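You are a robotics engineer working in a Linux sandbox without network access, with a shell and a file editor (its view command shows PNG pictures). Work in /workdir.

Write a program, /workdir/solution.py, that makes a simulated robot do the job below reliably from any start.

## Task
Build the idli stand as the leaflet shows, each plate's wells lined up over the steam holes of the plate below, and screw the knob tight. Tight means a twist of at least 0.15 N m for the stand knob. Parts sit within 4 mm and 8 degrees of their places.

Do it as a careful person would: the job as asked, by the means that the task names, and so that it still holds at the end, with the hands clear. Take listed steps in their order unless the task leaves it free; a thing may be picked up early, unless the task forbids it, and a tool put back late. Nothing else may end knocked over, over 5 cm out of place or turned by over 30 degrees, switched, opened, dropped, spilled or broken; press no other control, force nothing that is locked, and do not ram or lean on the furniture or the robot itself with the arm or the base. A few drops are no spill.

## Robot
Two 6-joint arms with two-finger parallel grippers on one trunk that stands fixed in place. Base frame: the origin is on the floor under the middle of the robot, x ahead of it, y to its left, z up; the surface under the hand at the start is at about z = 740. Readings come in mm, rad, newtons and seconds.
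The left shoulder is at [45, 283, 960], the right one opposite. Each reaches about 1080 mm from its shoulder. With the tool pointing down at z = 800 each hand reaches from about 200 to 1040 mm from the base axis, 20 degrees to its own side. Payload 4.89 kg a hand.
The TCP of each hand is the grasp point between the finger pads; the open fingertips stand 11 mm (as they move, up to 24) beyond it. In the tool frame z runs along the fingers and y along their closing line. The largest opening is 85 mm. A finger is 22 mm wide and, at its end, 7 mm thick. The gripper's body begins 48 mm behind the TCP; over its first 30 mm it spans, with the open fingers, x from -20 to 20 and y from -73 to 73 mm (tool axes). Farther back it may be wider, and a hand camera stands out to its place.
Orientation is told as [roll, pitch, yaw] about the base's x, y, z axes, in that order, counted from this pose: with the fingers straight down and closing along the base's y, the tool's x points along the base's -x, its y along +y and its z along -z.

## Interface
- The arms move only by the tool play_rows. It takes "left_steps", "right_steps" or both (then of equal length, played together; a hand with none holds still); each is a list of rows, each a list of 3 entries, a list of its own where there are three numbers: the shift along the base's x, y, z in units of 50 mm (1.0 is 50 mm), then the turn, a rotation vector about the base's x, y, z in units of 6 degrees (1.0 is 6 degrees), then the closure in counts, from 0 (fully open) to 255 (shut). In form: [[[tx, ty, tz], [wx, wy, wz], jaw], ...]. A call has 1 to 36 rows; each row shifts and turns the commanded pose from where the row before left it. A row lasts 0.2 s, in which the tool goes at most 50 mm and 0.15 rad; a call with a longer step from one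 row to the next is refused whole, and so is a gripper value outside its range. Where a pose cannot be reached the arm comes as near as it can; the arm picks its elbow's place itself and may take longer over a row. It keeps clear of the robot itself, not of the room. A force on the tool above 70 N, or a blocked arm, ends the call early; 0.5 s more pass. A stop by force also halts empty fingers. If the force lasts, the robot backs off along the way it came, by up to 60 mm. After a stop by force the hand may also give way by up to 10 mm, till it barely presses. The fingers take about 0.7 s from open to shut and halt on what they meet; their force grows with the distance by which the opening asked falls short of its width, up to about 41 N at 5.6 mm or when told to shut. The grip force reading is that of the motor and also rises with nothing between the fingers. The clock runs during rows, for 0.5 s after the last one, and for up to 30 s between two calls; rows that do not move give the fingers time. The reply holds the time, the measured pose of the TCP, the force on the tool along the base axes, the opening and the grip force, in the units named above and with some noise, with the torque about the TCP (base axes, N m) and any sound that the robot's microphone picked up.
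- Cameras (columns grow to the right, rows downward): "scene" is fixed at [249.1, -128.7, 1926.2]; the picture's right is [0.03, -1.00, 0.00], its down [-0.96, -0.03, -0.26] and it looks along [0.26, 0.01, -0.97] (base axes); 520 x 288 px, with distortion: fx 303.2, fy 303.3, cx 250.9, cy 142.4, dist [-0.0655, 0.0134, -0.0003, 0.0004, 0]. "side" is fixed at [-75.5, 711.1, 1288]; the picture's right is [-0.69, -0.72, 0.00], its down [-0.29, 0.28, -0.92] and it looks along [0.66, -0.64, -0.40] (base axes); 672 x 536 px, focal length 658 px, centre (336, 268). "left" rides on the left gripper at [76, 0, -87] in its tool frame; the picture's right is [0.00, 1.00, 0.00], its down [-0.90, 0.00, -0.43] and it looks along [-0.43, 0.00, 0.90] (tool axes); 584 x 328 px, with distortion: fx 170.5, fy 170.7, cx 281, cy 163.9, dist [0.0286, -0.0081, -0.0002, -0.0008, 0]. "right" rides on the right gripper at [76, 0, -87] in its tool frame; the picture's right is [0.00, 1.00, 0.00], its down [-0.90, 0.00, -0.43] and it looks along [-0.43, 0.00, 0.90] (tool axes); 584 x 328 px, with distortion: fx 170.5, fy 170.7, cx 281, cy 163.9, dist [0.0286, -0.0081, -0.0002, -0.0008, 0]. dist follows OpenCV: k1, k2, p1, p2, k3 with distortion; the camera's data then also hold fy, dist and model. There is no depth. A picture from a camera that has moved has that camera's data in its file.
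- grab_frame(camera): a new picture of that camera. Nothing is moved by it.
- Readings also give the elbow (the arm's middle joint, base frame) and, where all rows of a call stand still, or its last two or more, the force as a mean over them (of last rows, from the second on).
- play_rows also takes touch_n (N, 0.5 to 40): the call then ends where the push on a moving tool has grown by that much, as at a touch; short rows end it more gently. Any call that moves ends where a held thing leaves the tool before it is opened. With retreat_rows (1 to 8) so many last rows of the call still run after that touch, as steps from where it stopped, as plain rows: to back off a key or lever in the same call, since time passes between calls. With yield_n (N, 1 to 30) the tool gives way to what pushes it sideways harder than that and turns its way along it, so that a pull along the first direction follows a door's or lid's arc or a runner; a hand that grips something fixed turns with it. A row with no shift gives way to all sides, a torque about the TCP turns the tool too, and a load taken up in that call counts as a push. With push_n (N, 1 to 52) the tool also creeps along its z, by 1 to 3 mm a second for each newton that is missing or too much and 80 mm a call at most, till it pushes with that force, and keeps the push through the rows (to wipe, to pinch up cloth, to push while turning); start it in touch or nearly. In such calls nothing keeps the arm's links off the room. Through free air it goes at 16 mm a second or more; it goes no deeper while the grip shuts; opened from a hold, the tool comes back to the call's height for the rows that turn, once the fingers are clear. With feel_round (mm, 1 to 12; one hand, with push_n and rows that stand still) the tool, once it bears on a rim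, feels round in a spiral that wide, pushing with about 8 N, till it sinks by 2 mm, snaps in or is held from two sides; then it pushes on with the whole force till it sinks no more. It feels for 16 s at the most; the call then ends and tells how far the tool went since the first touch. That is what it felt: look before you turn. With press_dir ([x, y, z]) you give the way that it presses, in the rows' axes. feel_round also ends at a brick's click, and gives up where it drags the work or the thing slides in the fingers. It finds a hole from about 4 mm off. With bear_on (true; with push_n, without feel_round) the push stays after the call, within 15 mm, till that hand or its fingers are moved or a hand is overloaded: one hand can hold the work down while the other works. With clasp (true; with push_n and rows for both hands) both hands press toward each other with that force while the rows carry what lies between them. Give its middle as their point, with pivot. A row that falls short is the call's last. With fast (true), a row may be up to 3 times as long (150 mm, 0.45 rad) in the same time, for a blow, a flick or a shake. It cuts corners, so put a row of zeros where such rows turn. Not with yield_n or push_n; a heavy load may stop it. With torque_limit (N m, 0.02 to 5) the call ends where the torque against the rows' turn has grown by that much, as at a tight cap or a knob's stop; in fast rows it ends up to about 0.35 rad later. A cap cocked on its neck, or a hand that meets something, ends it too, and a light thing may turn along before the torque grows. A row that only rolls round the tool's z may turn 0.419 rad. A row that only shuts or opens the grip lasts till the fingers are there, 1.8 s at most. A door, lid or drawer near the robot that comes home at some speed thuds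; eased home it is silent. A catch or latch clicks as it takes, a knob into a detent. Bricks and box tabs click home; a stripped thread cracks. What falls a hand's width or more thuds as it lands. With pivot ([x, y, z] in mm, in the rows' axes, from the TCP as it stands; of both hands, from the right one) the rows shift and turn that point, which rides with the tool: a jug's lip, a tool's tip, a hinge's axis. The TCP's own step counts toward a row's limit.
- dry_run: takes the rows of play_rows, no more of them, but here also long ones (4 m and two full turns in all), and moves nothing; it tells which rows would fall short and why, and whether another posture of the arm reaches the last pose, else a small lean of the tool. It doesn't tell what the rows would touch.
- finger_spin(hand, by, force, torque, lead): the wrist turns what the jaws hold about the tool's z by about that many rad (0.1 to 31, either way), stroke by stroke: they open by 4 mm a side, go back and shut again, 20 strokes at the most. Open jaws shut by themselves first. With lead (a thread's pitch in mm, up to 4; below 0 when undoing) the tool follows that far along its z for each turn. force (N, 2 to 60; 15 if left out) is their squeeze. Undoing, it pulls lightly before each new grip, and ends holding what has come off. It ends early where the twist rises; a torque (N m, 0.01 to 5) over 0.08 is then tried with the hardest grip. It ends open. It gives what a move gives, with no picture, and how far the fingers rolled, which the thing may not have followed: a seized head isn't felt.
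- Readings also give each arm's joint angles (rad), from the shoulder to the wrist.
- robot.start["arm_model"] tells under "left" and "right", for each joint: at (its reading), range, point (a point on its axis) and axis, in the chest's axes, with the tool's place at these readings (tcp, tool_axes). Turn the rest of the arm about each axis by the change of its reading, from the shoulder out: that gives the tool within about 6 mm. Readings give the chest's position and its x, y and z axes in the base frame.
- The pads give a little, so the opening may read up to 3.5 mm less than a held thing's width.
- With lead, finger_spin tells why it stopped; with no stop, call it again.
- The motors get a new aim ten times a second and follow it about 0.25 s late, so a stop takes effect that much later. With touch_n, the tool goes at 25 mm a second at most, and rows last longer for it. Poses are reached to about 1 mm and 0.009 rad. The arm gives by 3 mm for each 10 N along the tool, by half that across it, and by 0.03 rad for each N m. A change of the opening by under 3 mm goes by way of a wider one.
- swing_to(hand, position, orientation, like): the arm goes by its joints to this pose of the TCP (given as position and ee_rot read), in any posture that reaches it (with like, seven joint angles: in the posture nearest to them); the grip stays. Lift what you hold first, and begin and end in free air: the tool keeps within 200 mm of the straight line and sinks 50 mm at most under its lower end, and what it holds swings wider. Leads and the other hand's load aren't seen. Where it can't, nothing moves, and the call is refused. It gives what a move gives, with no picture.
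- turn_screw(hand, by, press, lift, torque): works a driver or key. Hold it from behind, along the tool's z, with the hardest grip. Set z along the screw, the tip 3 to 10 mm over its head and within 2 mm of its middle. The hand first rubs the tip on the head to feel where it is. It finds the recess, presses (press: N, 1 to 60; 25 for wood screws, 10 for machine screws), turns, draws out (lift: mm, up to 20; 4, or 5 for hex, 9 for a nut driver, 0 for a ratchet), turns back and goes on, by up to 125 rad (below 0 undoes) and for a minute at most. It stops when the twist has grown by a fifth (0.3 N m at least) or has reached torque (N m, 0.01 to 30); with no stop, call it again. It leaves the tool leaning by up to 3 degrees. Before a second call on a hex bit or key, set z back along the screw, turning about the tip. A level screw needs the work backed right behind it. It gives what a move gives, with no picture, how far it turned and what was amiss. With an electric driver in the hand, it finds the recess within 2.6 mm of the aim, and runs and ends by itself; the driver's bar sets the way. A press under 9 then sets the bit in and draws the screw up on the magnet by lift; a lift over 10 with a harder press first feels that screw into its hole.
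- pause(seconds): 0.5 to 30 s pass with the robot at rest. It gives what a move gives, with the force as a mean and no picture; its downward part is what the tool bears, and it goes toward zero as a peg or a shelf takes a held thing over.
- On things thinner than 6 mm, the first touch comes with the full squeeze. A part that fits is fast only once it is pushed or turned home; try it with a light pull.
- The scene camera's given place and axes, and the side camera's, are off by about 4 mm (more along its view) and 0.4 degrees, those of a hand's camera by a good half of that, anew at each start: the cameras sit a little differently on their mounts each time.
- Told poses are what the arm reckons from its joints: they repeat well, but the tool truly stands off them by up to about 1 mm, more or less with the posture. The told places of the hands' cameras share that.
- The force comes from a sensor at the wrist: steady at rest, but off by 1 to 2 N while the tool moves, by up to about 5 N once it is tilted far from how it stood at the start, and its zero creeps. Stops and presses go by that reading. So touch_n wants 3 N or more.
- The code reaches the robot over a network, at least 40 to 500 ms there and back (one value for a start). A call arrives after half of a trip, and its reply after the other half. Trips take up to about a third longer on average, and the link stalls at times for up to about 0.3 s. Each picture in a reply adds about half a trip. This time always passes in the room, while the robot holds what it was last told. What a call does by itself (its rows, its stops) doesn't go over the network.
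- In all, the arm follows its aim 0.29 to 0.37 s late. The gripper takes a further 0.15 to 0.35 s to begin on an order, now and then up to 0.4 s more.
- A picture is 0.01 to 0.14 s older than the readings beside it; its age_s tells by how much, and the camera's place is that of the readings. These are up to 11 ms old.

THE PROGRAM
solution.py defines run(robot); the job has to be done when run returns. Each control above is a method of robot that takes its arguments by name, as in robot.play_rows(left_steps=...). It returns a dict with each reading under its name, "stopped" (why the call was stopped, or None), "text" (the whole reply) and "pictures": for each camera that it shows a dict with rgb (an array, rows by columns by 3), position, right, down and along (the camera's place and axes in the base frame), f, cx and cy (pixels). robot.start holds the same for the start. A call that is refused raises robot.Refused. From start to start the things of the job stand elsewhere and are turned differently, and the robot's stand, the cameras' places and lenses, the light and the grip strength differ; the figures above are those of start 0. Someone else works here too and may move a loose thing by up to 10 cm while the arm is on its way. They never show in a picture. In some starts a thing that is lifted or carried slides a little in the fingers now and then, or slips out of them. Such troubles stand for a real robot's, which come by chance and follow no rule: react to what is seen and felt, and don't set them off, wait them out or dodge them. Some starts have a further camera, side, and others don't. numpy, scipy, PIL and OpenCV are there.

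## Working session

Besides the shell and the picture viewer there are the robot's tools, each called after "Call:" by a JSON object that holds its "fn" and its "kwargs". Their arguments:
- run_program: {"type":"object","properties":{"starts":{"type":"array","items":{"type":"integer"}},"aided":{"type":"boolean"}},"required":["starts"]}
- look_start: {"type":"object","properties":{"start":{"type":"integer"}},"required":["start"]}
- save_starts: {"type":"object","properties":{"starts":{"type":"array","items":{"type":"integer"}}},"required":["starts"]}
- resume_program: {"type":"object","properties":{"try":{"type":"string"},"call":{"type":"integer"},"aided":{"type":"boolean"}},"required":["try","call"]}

Start 0 reads:
clock: 0.0
left_position: [507.4, 237.9, 1086.1]
left_ee_rot: [0.0, 0.0, 0.0]
left_force: [0.0, 0.0, 0.0]
left_moment: [0.0, 0.0, 0.0]
left_opening: 85.3
left_grip_force: 0.2
left_joint angles: [0.105, -0.056, 0.0, 1.77, 1.714, 1.571, 0.105]
left_elbow: [35.9, 416.2, 1384.0]
right_position: [616.7, -264.9, 1083.0]
right_ee_rot: [0.0, -0.002, 0.002]
right_force: [0.0, 0.0, 0.0]
right_moment: [0.0, 0.0, 0.0]
right_opening: 85.3
right_grip_force: 0.0
right_joint angles: [0.038, 0.175, 0.0, 1.534, 1.71, 1.571, 0.037]
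right_elbow: [133.0, -410.0, 1379.2]
chest position: [0.0, -0.1, 960.1]
chest axes: [[1.0, 0.0, 0.0], [0.0, 1.0, 0.0], [0.0, 0.0, 1.0]]
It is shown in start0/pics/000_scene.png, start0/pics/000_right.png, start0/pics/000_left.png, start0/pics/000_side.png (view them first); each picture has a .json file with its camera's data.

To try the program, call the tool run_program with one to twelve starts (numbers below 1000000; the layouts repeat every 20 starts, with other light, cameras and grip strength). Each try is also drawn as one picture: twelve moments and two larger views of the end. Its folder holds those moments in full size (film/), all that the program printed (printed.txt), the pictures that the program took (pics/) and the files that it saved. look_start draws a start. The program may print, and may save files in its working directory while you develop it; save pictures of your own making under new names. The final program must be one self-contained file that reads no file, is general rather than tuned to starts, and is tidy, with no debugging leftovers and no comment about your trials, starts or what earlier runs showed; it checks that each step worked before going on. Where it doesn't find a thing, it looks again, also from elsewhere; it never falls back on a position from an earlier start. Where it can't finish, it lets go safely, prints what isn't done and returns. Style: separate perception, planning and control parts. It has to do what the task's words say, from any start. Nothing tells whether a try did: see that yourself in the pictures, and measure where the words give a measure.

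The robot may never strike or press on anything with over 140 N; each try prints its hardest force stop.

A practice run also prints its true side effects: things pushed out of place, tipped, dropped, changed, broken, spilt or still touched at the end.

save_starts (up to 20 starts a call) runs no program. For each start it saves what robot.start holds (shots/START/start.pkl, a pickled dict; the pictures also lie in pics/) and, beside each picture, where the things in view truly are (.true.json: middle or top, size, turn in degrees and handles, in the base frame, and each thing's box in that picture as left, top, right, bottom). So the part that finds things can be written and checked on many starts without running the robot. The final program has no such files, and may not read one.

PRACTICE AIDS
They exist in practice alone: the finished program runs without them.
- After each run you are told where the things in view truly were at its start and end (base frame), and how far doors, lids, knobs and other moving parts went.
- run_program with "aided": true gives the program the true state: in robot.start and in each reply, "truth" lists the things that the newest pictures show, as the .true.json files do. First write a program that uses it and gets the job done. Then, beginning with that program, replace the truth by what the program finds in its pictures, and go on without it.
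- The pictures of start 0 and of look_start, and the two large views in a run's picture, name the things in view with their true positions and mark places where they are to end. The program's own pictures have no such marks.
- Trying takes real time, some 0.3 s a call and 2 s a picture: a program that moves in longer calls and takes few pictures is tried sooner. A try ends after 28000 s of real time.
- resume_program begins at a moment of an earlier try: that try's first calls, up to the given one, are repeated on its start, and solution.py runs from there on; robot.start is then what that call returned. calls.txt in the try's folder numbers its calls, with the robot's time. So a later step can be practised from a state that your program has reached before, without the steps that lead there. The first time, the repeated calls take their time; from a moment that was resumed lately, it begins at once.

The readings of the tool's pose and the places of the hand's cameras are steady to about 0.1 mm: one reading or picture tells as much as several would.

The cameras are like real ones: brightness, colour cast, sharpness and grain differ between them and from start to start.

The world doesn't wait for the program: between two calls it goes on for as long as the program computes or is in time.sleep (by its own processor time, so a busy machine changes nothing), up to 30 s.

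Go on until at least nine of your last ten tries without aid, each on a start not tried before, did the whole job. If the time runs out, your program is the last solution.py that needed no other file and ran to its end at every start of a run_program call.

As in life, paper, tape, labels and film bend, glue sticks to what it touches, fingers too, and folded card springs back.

```bash
cd /workdir; ls -laR . | head -50; cat start0/pics/*.json; nproc; free -g; python3 -c "import cv2, numpy, scipy; print(cv2.__version__, numpy.__version__, scipy.__version__)"
```

```text
.:
total 16
drwxr-xr-x  4 agent agent 4096 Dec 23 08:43 .
drwxr-xr-x 22 root  root  4096 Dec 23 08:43 ..
drwxr-xr-x  2 agent agent 4096 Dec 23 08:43 pics
drwxr-xr-x  3 agent agent 4096 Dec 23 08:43 start0

./pics:
total 8
drwxr-xr-x 2 agent agent 4096 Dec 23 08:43 .
drwxr-xr-x 4 agent agent 4096 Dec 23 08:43 ..

./start0:
total 12
drwxr-xr-x 3 agent agent 4096 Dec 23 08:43 .
drwxr-xr-x 4 agent agent 4096 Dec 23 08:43 ..
drwxr-xr-x 2 agent agent 4096 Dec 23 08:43 pics

./start0/pics:
total 1312
drwxr-xr-x 2 agent agent   4096 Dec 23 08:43 .
drwxr-xr-x 3 agent agent   4096 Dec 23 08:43 ..
-rw-r--r-- 1 agent agent    272 Jan  1  1970 000_left.json
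-rw-r--r-- 1 agent agent 262856 Jan  1  1970 000_left.png
-rw-r--r-- 1 agent agent    273 Jan  1  1970 000_right.json
-rw-r--r-- 1 agent agent 262602 Jan  1  1970 000_right.png
-rw-r--r-- 1 agent agent    275 Jan  1  1970 000_scene.json
-rw-r--r-- 1 agent agent 242016 Jan  1  1970 000_scene.png
-rw-r--r-- 1 agent agent    195 Jan  1  1970 000_side.json
-rw-r--r-- 1 agent agent 537298 Jan  1  1970 000_side.png
{"position": [432.7, 237.8, 1174.1], "right": [-0.0012, 1.0, 0.002], "down": [0.9035, 0.0003, 0.4288], "along": [0.4288, 0.0023, -0.9035], "f": 170.5, "cx": 281.0, "cy": 163.9, "fy": 170.7, "dist": [0.0286, -0.0081, -0.0002, -0.0008, 0], "model": "radial", "age_s": 0.036}{"position": [540.5, -263.1, 1170.8], "right": [-0.0025, 1.0, 0.0018], "down": [0.9028, 0.0014, 0.4301], "along": [0.4301, 0.0027, -0.9028], "f": 170.5, "cx": 281.0, "cy": 163.9, "fy": 170.7, "dist": [0.0286, -0.0081, -0.0002, -0.0008, 0], "model": "radial", "age_s": 0.04}{"position": [249.1, -128.7, 1926.2], "right": [0.0332, -0.9994, 0.0], "down": [-0.9648, -0.0321, -0.2611], "along": [0.261, 0.0087, -0.9653], "f": 303.2, "cx": 250.9, "cy": 142.4, "fy": 303.3, "dist": [-0.0655, 0.0134, -0.0003, 0.0004, 0], "model": "radial", "age_s": 0.051}{"position": [-75.5, 711.1, 1288.0], "right": [-0.6944, -0.7196, 0.0], "down": [-0.286, 0.276, -0.9176], "along": [0.6603, -0.6372, -0.3974], "f": 658.0, "cx": 336.0, "cy": 268.0, "age_s": 0.027}2
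               total        used        free      shared  buff/cache   available
Mem:               3           0           3           0           0           3
Swap:              0           0           0
4.12.0 2.3.5 1.16.1
```

View /workdir/start0/pics/000_scene.png

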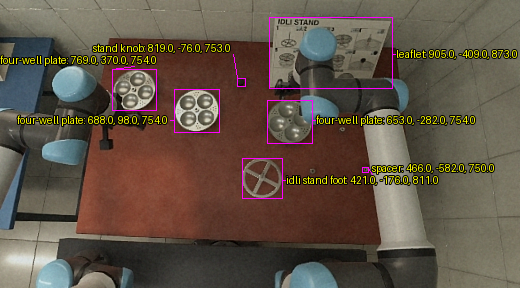

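View /workdir/start0/pics/000_right.png

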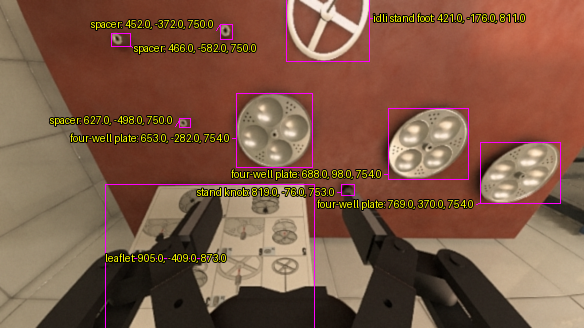

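View /workdir/start0/pics/000_left.png

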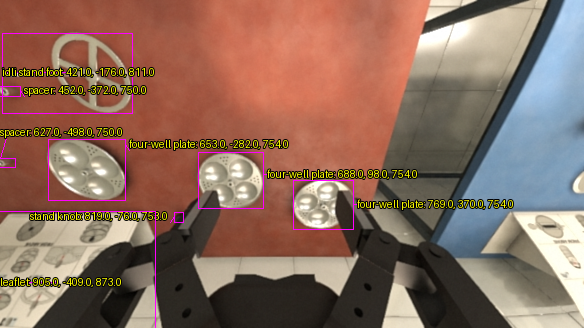

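View /workdir/start0/pics/000_side.png

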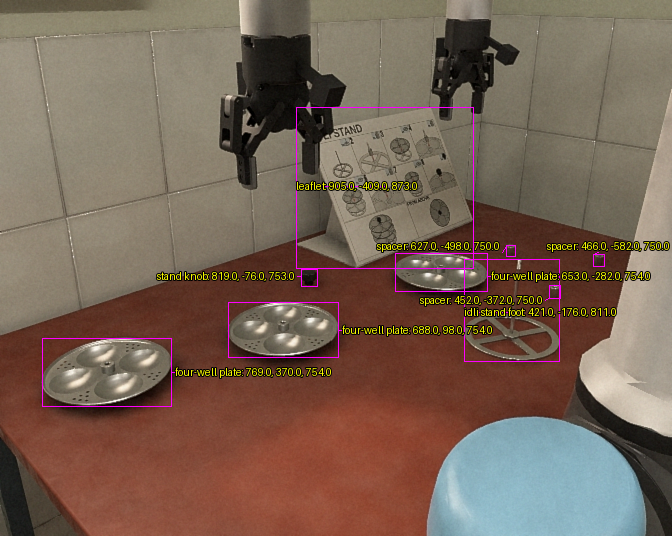

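Call:
{"fn": "save_starts", "kwargs": {"starts": [0,1,2,3,4,5,6,7,8,9,10,11,12,13,14,15,16,17,18,19]}}

```text
shots/0: start.pkl, pics/000_scene.true.json, pics/000_right.true.json, pics/000_left.true.json, pics/000_side.true.json
shots/1: start.pkl, pics/000_scene.true.json, pics/000_right.true.json, pics/000_left.true.json, pics/000_side.true.json
shots/2: start.pkl, pics/000_scene.true.json, pics/000_right.true.json, pics/000_left.true.json, pics/000_side.true.json
shots/3: start.pkl, pics/000_scene.true.json, pics/000_right.true.json, pics/000_left.true.json, pics/000_side.true.json
shots/4: start.pkl, pics/000_scene.true.json, pics/000_right.true.json, pics/000_left.true.json, pics/000_side.true.json
shots/5: start.pkl, pics/000_scene.true.json, pics/000_right.true.json, pics/000_left.true.json, pics/000_side.true.json
shots/6: start.pkl, pics/000_scene.true.json, pics/000_right.true.json, pics/000_left.true.json, pics/000_side.true.json
shots/7: start.pkl, pics/000_scene.true.json, pics/000_right.true.json, pics/000_left.true.json, pics/000_side.true.json
shots/8: start.pkl, pics/000_scene.true.json, pics/000_right.true.json, pics/000_left.true.json, pics/000_side.true.json
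shots/9: start.pkl, pics/000_scene.true.json, pics/000_right.true.json, pics/000_left.true.json, pics/000_side.true.json
shots/10: start.pkl, pics/000_scene.true.json, pics/000_right.true.json, pics/000_left.true.json, pics/000_side.true.json
shots/11: start.pkl, pics/000_scene.true.json, pics/000_right.true.json, pics/000_left.true.json, pics/000_side.true.json
shots/12: start.pkl, pics/000_scene.true.json, pics/000_right.true.json, pics/000_left.true.json, pics/000_side.true.json
shots/13: start.pkl, pics/000_scene.true.json, pics/000_right.true.json, pics/000_left.true.json, pics/000_side.true.json
shots/14: start.pkl, pics/000_scene.true.json, pics/000_right.true.json, pics/000_left.true.json, pics/000_side.true.json
shots/15: start.pkl, pics/000_scene.true.json, pics/000_right.true.json, pics/000_left.true.json, pics/000_side.true.json
shots/16: start.pkl, pics/000_scene.true.json, pics/000_right.true.json, pics/000_left.true.json, pics/000_side.true.json
shots/17: start.pkl, pics/000_scene.true.json, pics/000_right.true.json, pics/000_left.true.json, pics/000_side.true.json
shots/18: start.pkl, pics/000_scene.true.json, pics/000_right.true.json, pics/000_left.true.json, pics/000_side.true.json
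shots/19: start.pkl, pics/000_scene.true.json, pics/000_right.true.json, pics/000_left.true.json, pics/000_side.true.json
```

Call:
{"fn": "look_start", "kwargs": {"start": 1}}

```text
clock: 0.0
left_position: [654.0, 414.3, 1051.3]
left_ee_rot: [0.0, 0.002, 0.0]
left_force: [0.0, 0.0, 0.0]
left_moment: [0.0, 0.0, 0.0]
left_opening: 85.3
left_grip_force: 0.1
left_joint angles: [-0.218, 0.225, 0.0, 1.553, 1.777, 1.571, -0.218]
left_elbow: [153.9, 434.1, 1374.2]
right_position: [558.8, -47.5, 1006.6]
right_ee_rot: [0.0, 0.0, 0.0]
right_force: [0.0, 0.0, 0.0]
right_moment: [0.0, 0.0, 0.0]
right_opening: 85.3
right_grip_force: 0.0
right_joint angles: [0.424, 0.318, 0.0, 1.55, 1.869, 1.571, 0.424]
right_elbow: [178.1, -359.1, 1364.0]
chest position: [-0.2, -0.1, 959.9]
chest axes: [[1.0, 0.0, 0.0], [0.0, 1.0, 0.0], [0.0, 0.0, 1.0]]
pictures: runs/002_start1/pics/000_scene.png, runs/002_start1/pics/000_right.png, runs/002_start1/pics/000_left.png, runs/002_start1/pics/000_side.png
```

```bash
cd /workdir; cat shots/0/pics/000_scene.true.json; echo; cat shots/0/pics/000_right.true.json; echo; ls shots/0 shots/0/pics; python3 -c "
import pickle
s=pickle.load(open('shots/0/start.pkl','rb'))
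for k,v in s.items():
    if k=='pictures':
        for c,p in v.items(): print(c,{a:(b if a!='rgb' else b.shape) for a,b in p.items()})
    else: print(k,repr(v))
"
```

```text
{"time_s": 0.0, "things": [{"name": "idli stand foot", "centre": [421.0, -176.0, 811.0], "size": [156.0, 156.0, 142.0], "yaw": -25.0, "tilt": 0, "foot_top_z": [740.0, 882.0], "box": [242, 158, 282, 198]}, {"name": "spacer", "centre": [466.0, -582.0, 750.0], "size": [18.0, 17.0, 20.0], "yaw": 72.0, "tilt": 0, "foot_top_z": [740.0, 760.0], "box": [362, 167, 368, 172]}, {"name": "four-well plate", "centre": [688.0, 98.0, 754.0], "size": [184.0, 184.0, 28.0], "yaw": -128.0, "tilt": 0, "foot_top_z": [740.0, 768.0], "box": [174, 89, 219, 132]}, {"name": "spacer", "centre": [627.0, -498.0, 750.0], "size": [18.0, 17.0, 20.0], "yaw": 119.0, "tilt": 0, "foot_top_z": [740.0, 760.0]}, {"name": "four-well plate", "centre": [653.0, -282.0, 754.0], "size": [184.0, 184.0, 28.0], "yaw": -76.0, "tilt": 0, "foot_top_z": [740.0, 768.0], "box": [267, 100, 312, 143]}, {"name": "spacer", "centre": [452.0, -372.0, 750.0], "size": [18.0, 17.0, 20.0], "yaw": -176.0, "tilt": 0, "foot_top_z": [740.0, 760.0]}, {"name": "four-well plate", "centre": [769.0, 370.0, 754.0], "size": [184.0, 184.0, 28.0], "yaw": 170.0, "tilt": 0, "foot_top_z": [740.0, 768.0], "box": [112, 69, 156, 110]}, {"name": "stand knob", "centre": [819.0, -76.0, 753.0], "size": [31.0, 31.0, 27.0], "yaw": -137.0, "tilt": 0, "foot_top_z": [740.0, 767.0], "box": [237, 78, 245, 86]}, {"name": "leaflet", "centre": [905.0, -409.0, 873.0], "size": [420.0, 193.0, 265.0], "yaw": -89.0, "tilt": 0, "foot_top_z": [740.0, 1005.0], "box": [269, 17, 392, 88]}]}
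{"time_s": 0.0, "things": [{"name": "idli stand foot", "centre": [421.0, -176.0, 811.0], "size": [156.0, 156.0, 142.0], "yaw": -25.0, "tilt": 0, "foot_top_z": [740.0, 882.0], "box": [286, -20, 369, 61]}, {"name": "spacer", "centre": [466.0, -582.0, 750.0], "size": [18.0, 17.0, 20.0], "yaw": 72.0, "tilt": 0, "foot_top_z": [740.0, 760.0], "box": [111, 33, 130, 46]}, {"name": "four-well plate", "centre": [688.0, 98.0, 754.0], "size": [184.0, 184.0, 28.0], "yaw": -128.0, "tilt": 0, "foot_top_z": [740.0, 768.0], "box": [388, 108, 468, 179]}, {"name": "spacer", "centre": [627.0, -498.0, 750.0], "size": [18.0, 17.0, 20.0], "yaw": 119.0, "tilt": 0, "foot_top_z": [740.0, 760.0], "box": [179, 118, 190, 127]}, {"name": "four-well plate", "centre": [653.0, -282.0, 754.0], "size": [184.0, 184.0, 28.0], "yaw": -76.0, "tilt": 0, "foot_top_z": [740.0, 768.0], "box": [236, 93, 312, 167]}, {"name": "spacer", "centre": [452.0, -372.0, 750.0], "size": [18.0, 17.0, 20.0], "yaw": -176.0, "tilt": 0, "foot_top_z": [740.0, 760.0], "box": [220, 24, 232, 39]}, {"name": "four-well plate", "centre": [769.0, 370.0, 754.0], "size": [184.0, 184.0, 28.0], "yaw": 170.0, "tilt": 0, "foot_top_z": [740.0, 768.0], "box": [480, 142, 560, 203]}, {"name": "stand knob", "centre": [819.0, -76.0, 753.0], "size": [31.0, 31.0, 27.0], "yaw": -137.0, "tilt": 0, "foot_top_z": [740.0, 767.0], "box": [341, 184, 354, 195]}, {"name": "leaflet", "centre": [905.0, -409.0, 873.0], "size": [420.0, 193.0, 265.0], "yaw": -89.0, "tilt": 0, "foot_top_z": [740.0, 1005.0], "box": [105, 184, 314, 330]}]}
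shots/0:
pics
start.pkl

shots/0/pics:
000_left.json
000_left.png
000_left.true.json
000_right.json
000_right.png
000_right.true.json
000_scene.json
000_scene.png
000_scene.true.json
000_side.json
000_side.png
000_side.true.json
stopped None
text 'clock: 0.0\nleft_position: [507.4, 237.9, 1086.1]\nleft_ee_rot: [0.0, 0.0, 0.0]\nleft_force: [0.0, 0.0, 0.0]\nleft_moment: [0.0, 0.0, 0.0]\nleft_opening: 85.3\nleft_grip_force: 0.2\nleft_joint angles: [0.105, -0.056, 0.0, 1.77, 1.714, 1.571, 0.105]\nleft_elbow: [35.9, 416.2, 1384.0]\nright_position: [616.7, -264.9, 1083.0]\nright_ee_rot: [0.0, -0.002, 0.002]\nright_force: [0.0, 0.0, 0.0]\nright_moment: [0.0, 0.0, 0.0]\nright_opening: 85.3\nright_grip_force: 0.0\nright_joint angles: [0.038, 0.175, 0.0, 1.534, 1.71, 1.571, 0.037]\nright_elbow: [133.0, -410.0, 1379.2]\nchest position: [0.0, -0.1, 960.1]\nchest axes: [[1.0, 0.0, 0.0], [0.0, 1.0, 0.0], [0.0, 0.0, 1.0]]'
clock 0.0
left_position [507.4, 237.9, 1086.1]
left_ee_rot [0.0, 0.0, 0.0]
left_force [0.0, 0.0, 0.0]
left_moment [0.0, 0.0, 0.0]
left_opening 85.3
left_grip_force 0.2
left_joint angles [0.105, -0.056, 0.0, 1.77, 1.714, 1.571, 0.105]
left_elbow [35.9, 416.2, 1384.0]
right_position [616.7, -264.9, 1083.0]
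right_ee_rot [0.0, -0.002, 0.002]
right_force [0.0, 0.0, 0.0]
right_moment [0.0, 0.0, 0.0]
right_opening 85.3
right_grip_force 0.0
right_joint angles [0.038, 0.175, 0.0, 1.534, 1.71, 1.571, 0.037]
right_elbow [133.0, -410.0, 1379.2]
chest position [0.0, -0.1, 960.1]
chest axes [[1.0, 0.0, 0.0], [0.0, 1.0, 0.0], [0.0, 0.0, 1.0]]
scene {'position': array([ 249.1, -128.7, 1926.2]), 'right': array([ 0.0332, -0.9994,  0.    ]), 'down': array([-0.9648, -0.0321, -0.2611]), 'along': array([ 0.261 ,  0.0087, -0.9653]), 'f': 303.2, 'cx': 250.9, 'cy': 142.4, 'fy': 303.3, 'dist': array([-0.0655,  0.0134, -0.0003,  0.0004,  0.    ]), 'model': 'radial', 'age_s': 0.051, 'rgb': (288, 520, 3)}
right {'position': array([ 540.5, -263.1, 1170.8]), 'right': array([-0.0025,  1.    ,  0.0018]), 'down': array([0.9028, 0.0014, 0.4301]), 'along': array([ 0.4301,  0.0027, -0.9028]), 'f': 170.5, 'cx': 281.0, 'cy': 163.9, 'fy': 170.7, 'dist': array([ 0.0286, -0.0081, -0.0002, -0.0008,  0.    ]), 'model': 'radial', 'age_s': 0.04, 'rgb': (328, 584, 3)}
left {'position': array([ 432.7,  237.8, 1174.1]), 'right': array([-0.0012,  1.    ,  0.002 ]), 'down': array([9.035e-01, 3.000e-04, 4.288e-01]), 'along': array([ 0.4288,  0.0023, -0.9035]), 'f': 170.5, 'cx': 281.0, 'cy': 163.9, 'fy': 170.7, 'dist': array([ 0.0286, -0.0081, -0.0002, -0.0008,  0.    ]), 'model': 'radial', 'age_s': 0.036, 'rgb': (328, 584, 3)}
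side {'position': array([ -75.5,  711.1, 1288. ]), 'right': array([-0.6944, -0.7196,  0.    ]), 'down': array([-0.286 ,  0.276 , -0.9176]), 'along': array([ 0.6603, -0.6372, -0.3974]), 'f': 658.0, 'cx': 336.0, 'cy': 268.0, 'age_s': 0.027, 'rgb': (536, 672, 3)}
arm_model {'left': {'at': [0.10542, -0.05603, 0.0, 1.77029, 1.71444, 1.57062, 0.10542], 'range': [[-2.96706, 2.96706], [-1.65806, 1.95477], [0.0, 0.0], [0.03491, 2.86234], [-1.15192, 4.76475], [-2.96706, 2.96706], [-3.05433, 3.05433]], 'point': [[60.0, 420.0, 0.0], [45.5, 282.8, 0.0], [45.5, 282.8, 0.0], [35.6, 415.5, 424.3], [421.4, 374.7, 368.3], [408.1, 248.4, 368.3], [507.5, 237.8, 268.3]], 'axis': [[0.0, 0.0, -1.0], [0.1053, 0.9944, 0.0], [0.0, 0.0, 0.0], [0.1053, 0.9944, 0.0], [-0.1053, -0.9944, 0.0], [0.9944, -0.1053, 0.0001], [-0.0001, 0.0001, 1.0]], 'slides': [False, False, False, False, False, False, False], 'tcp': [507.5, 237.8, 126.2], 'tool_axes': [[-1.0, 0.0001, -0.0001], [0.0001, 1.0, -0.0001], [0.0001, -0.0001, -1.0]]}, 'right': {'at': [0.03805, 0.17418, 0.0, 1.53432, 1.71025, 1.57132, 0.03665], 'range': [[-2.96706, 2.96706], [-1.65806, 1.95477], [0.0, 0.0], [0.03491, 2.86234], [-1.15192, 4.76475], [-2.96706, 2.96706], [-3.05433, 3.05433]], 'point': [[60.0, -420.0, 0.0], [54.8, -282.1, 0.0], [54.8, -282.1, 0.0], [133.3, -410.2, 418.6], [521.3, -395.5, 364.8], [516.5, -268.6, 364.8], [616.6, -264.8, 264.9]], 'axis': [[0.0, 0.0, 1.0], [-0.038, 0.9993, 0.0], [0.0, 0.0, 0.0], [-0.038, 0.9993, 0.0], [0.038, -0.9993, 0.0], [-0.9993, -0.038, -0.0017], [0.0017, -0.0004, -1.0]], 'slides': [False, False, False, False, False, False, False], 'tcp': [616.8, -264.9, 122.9], 'tool_axes': [[-1.0, -0.0013, -0.0017], [-0.0013, 1.0, -0.0004], [0.0017, -0.0004, -1.0]]}}
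```

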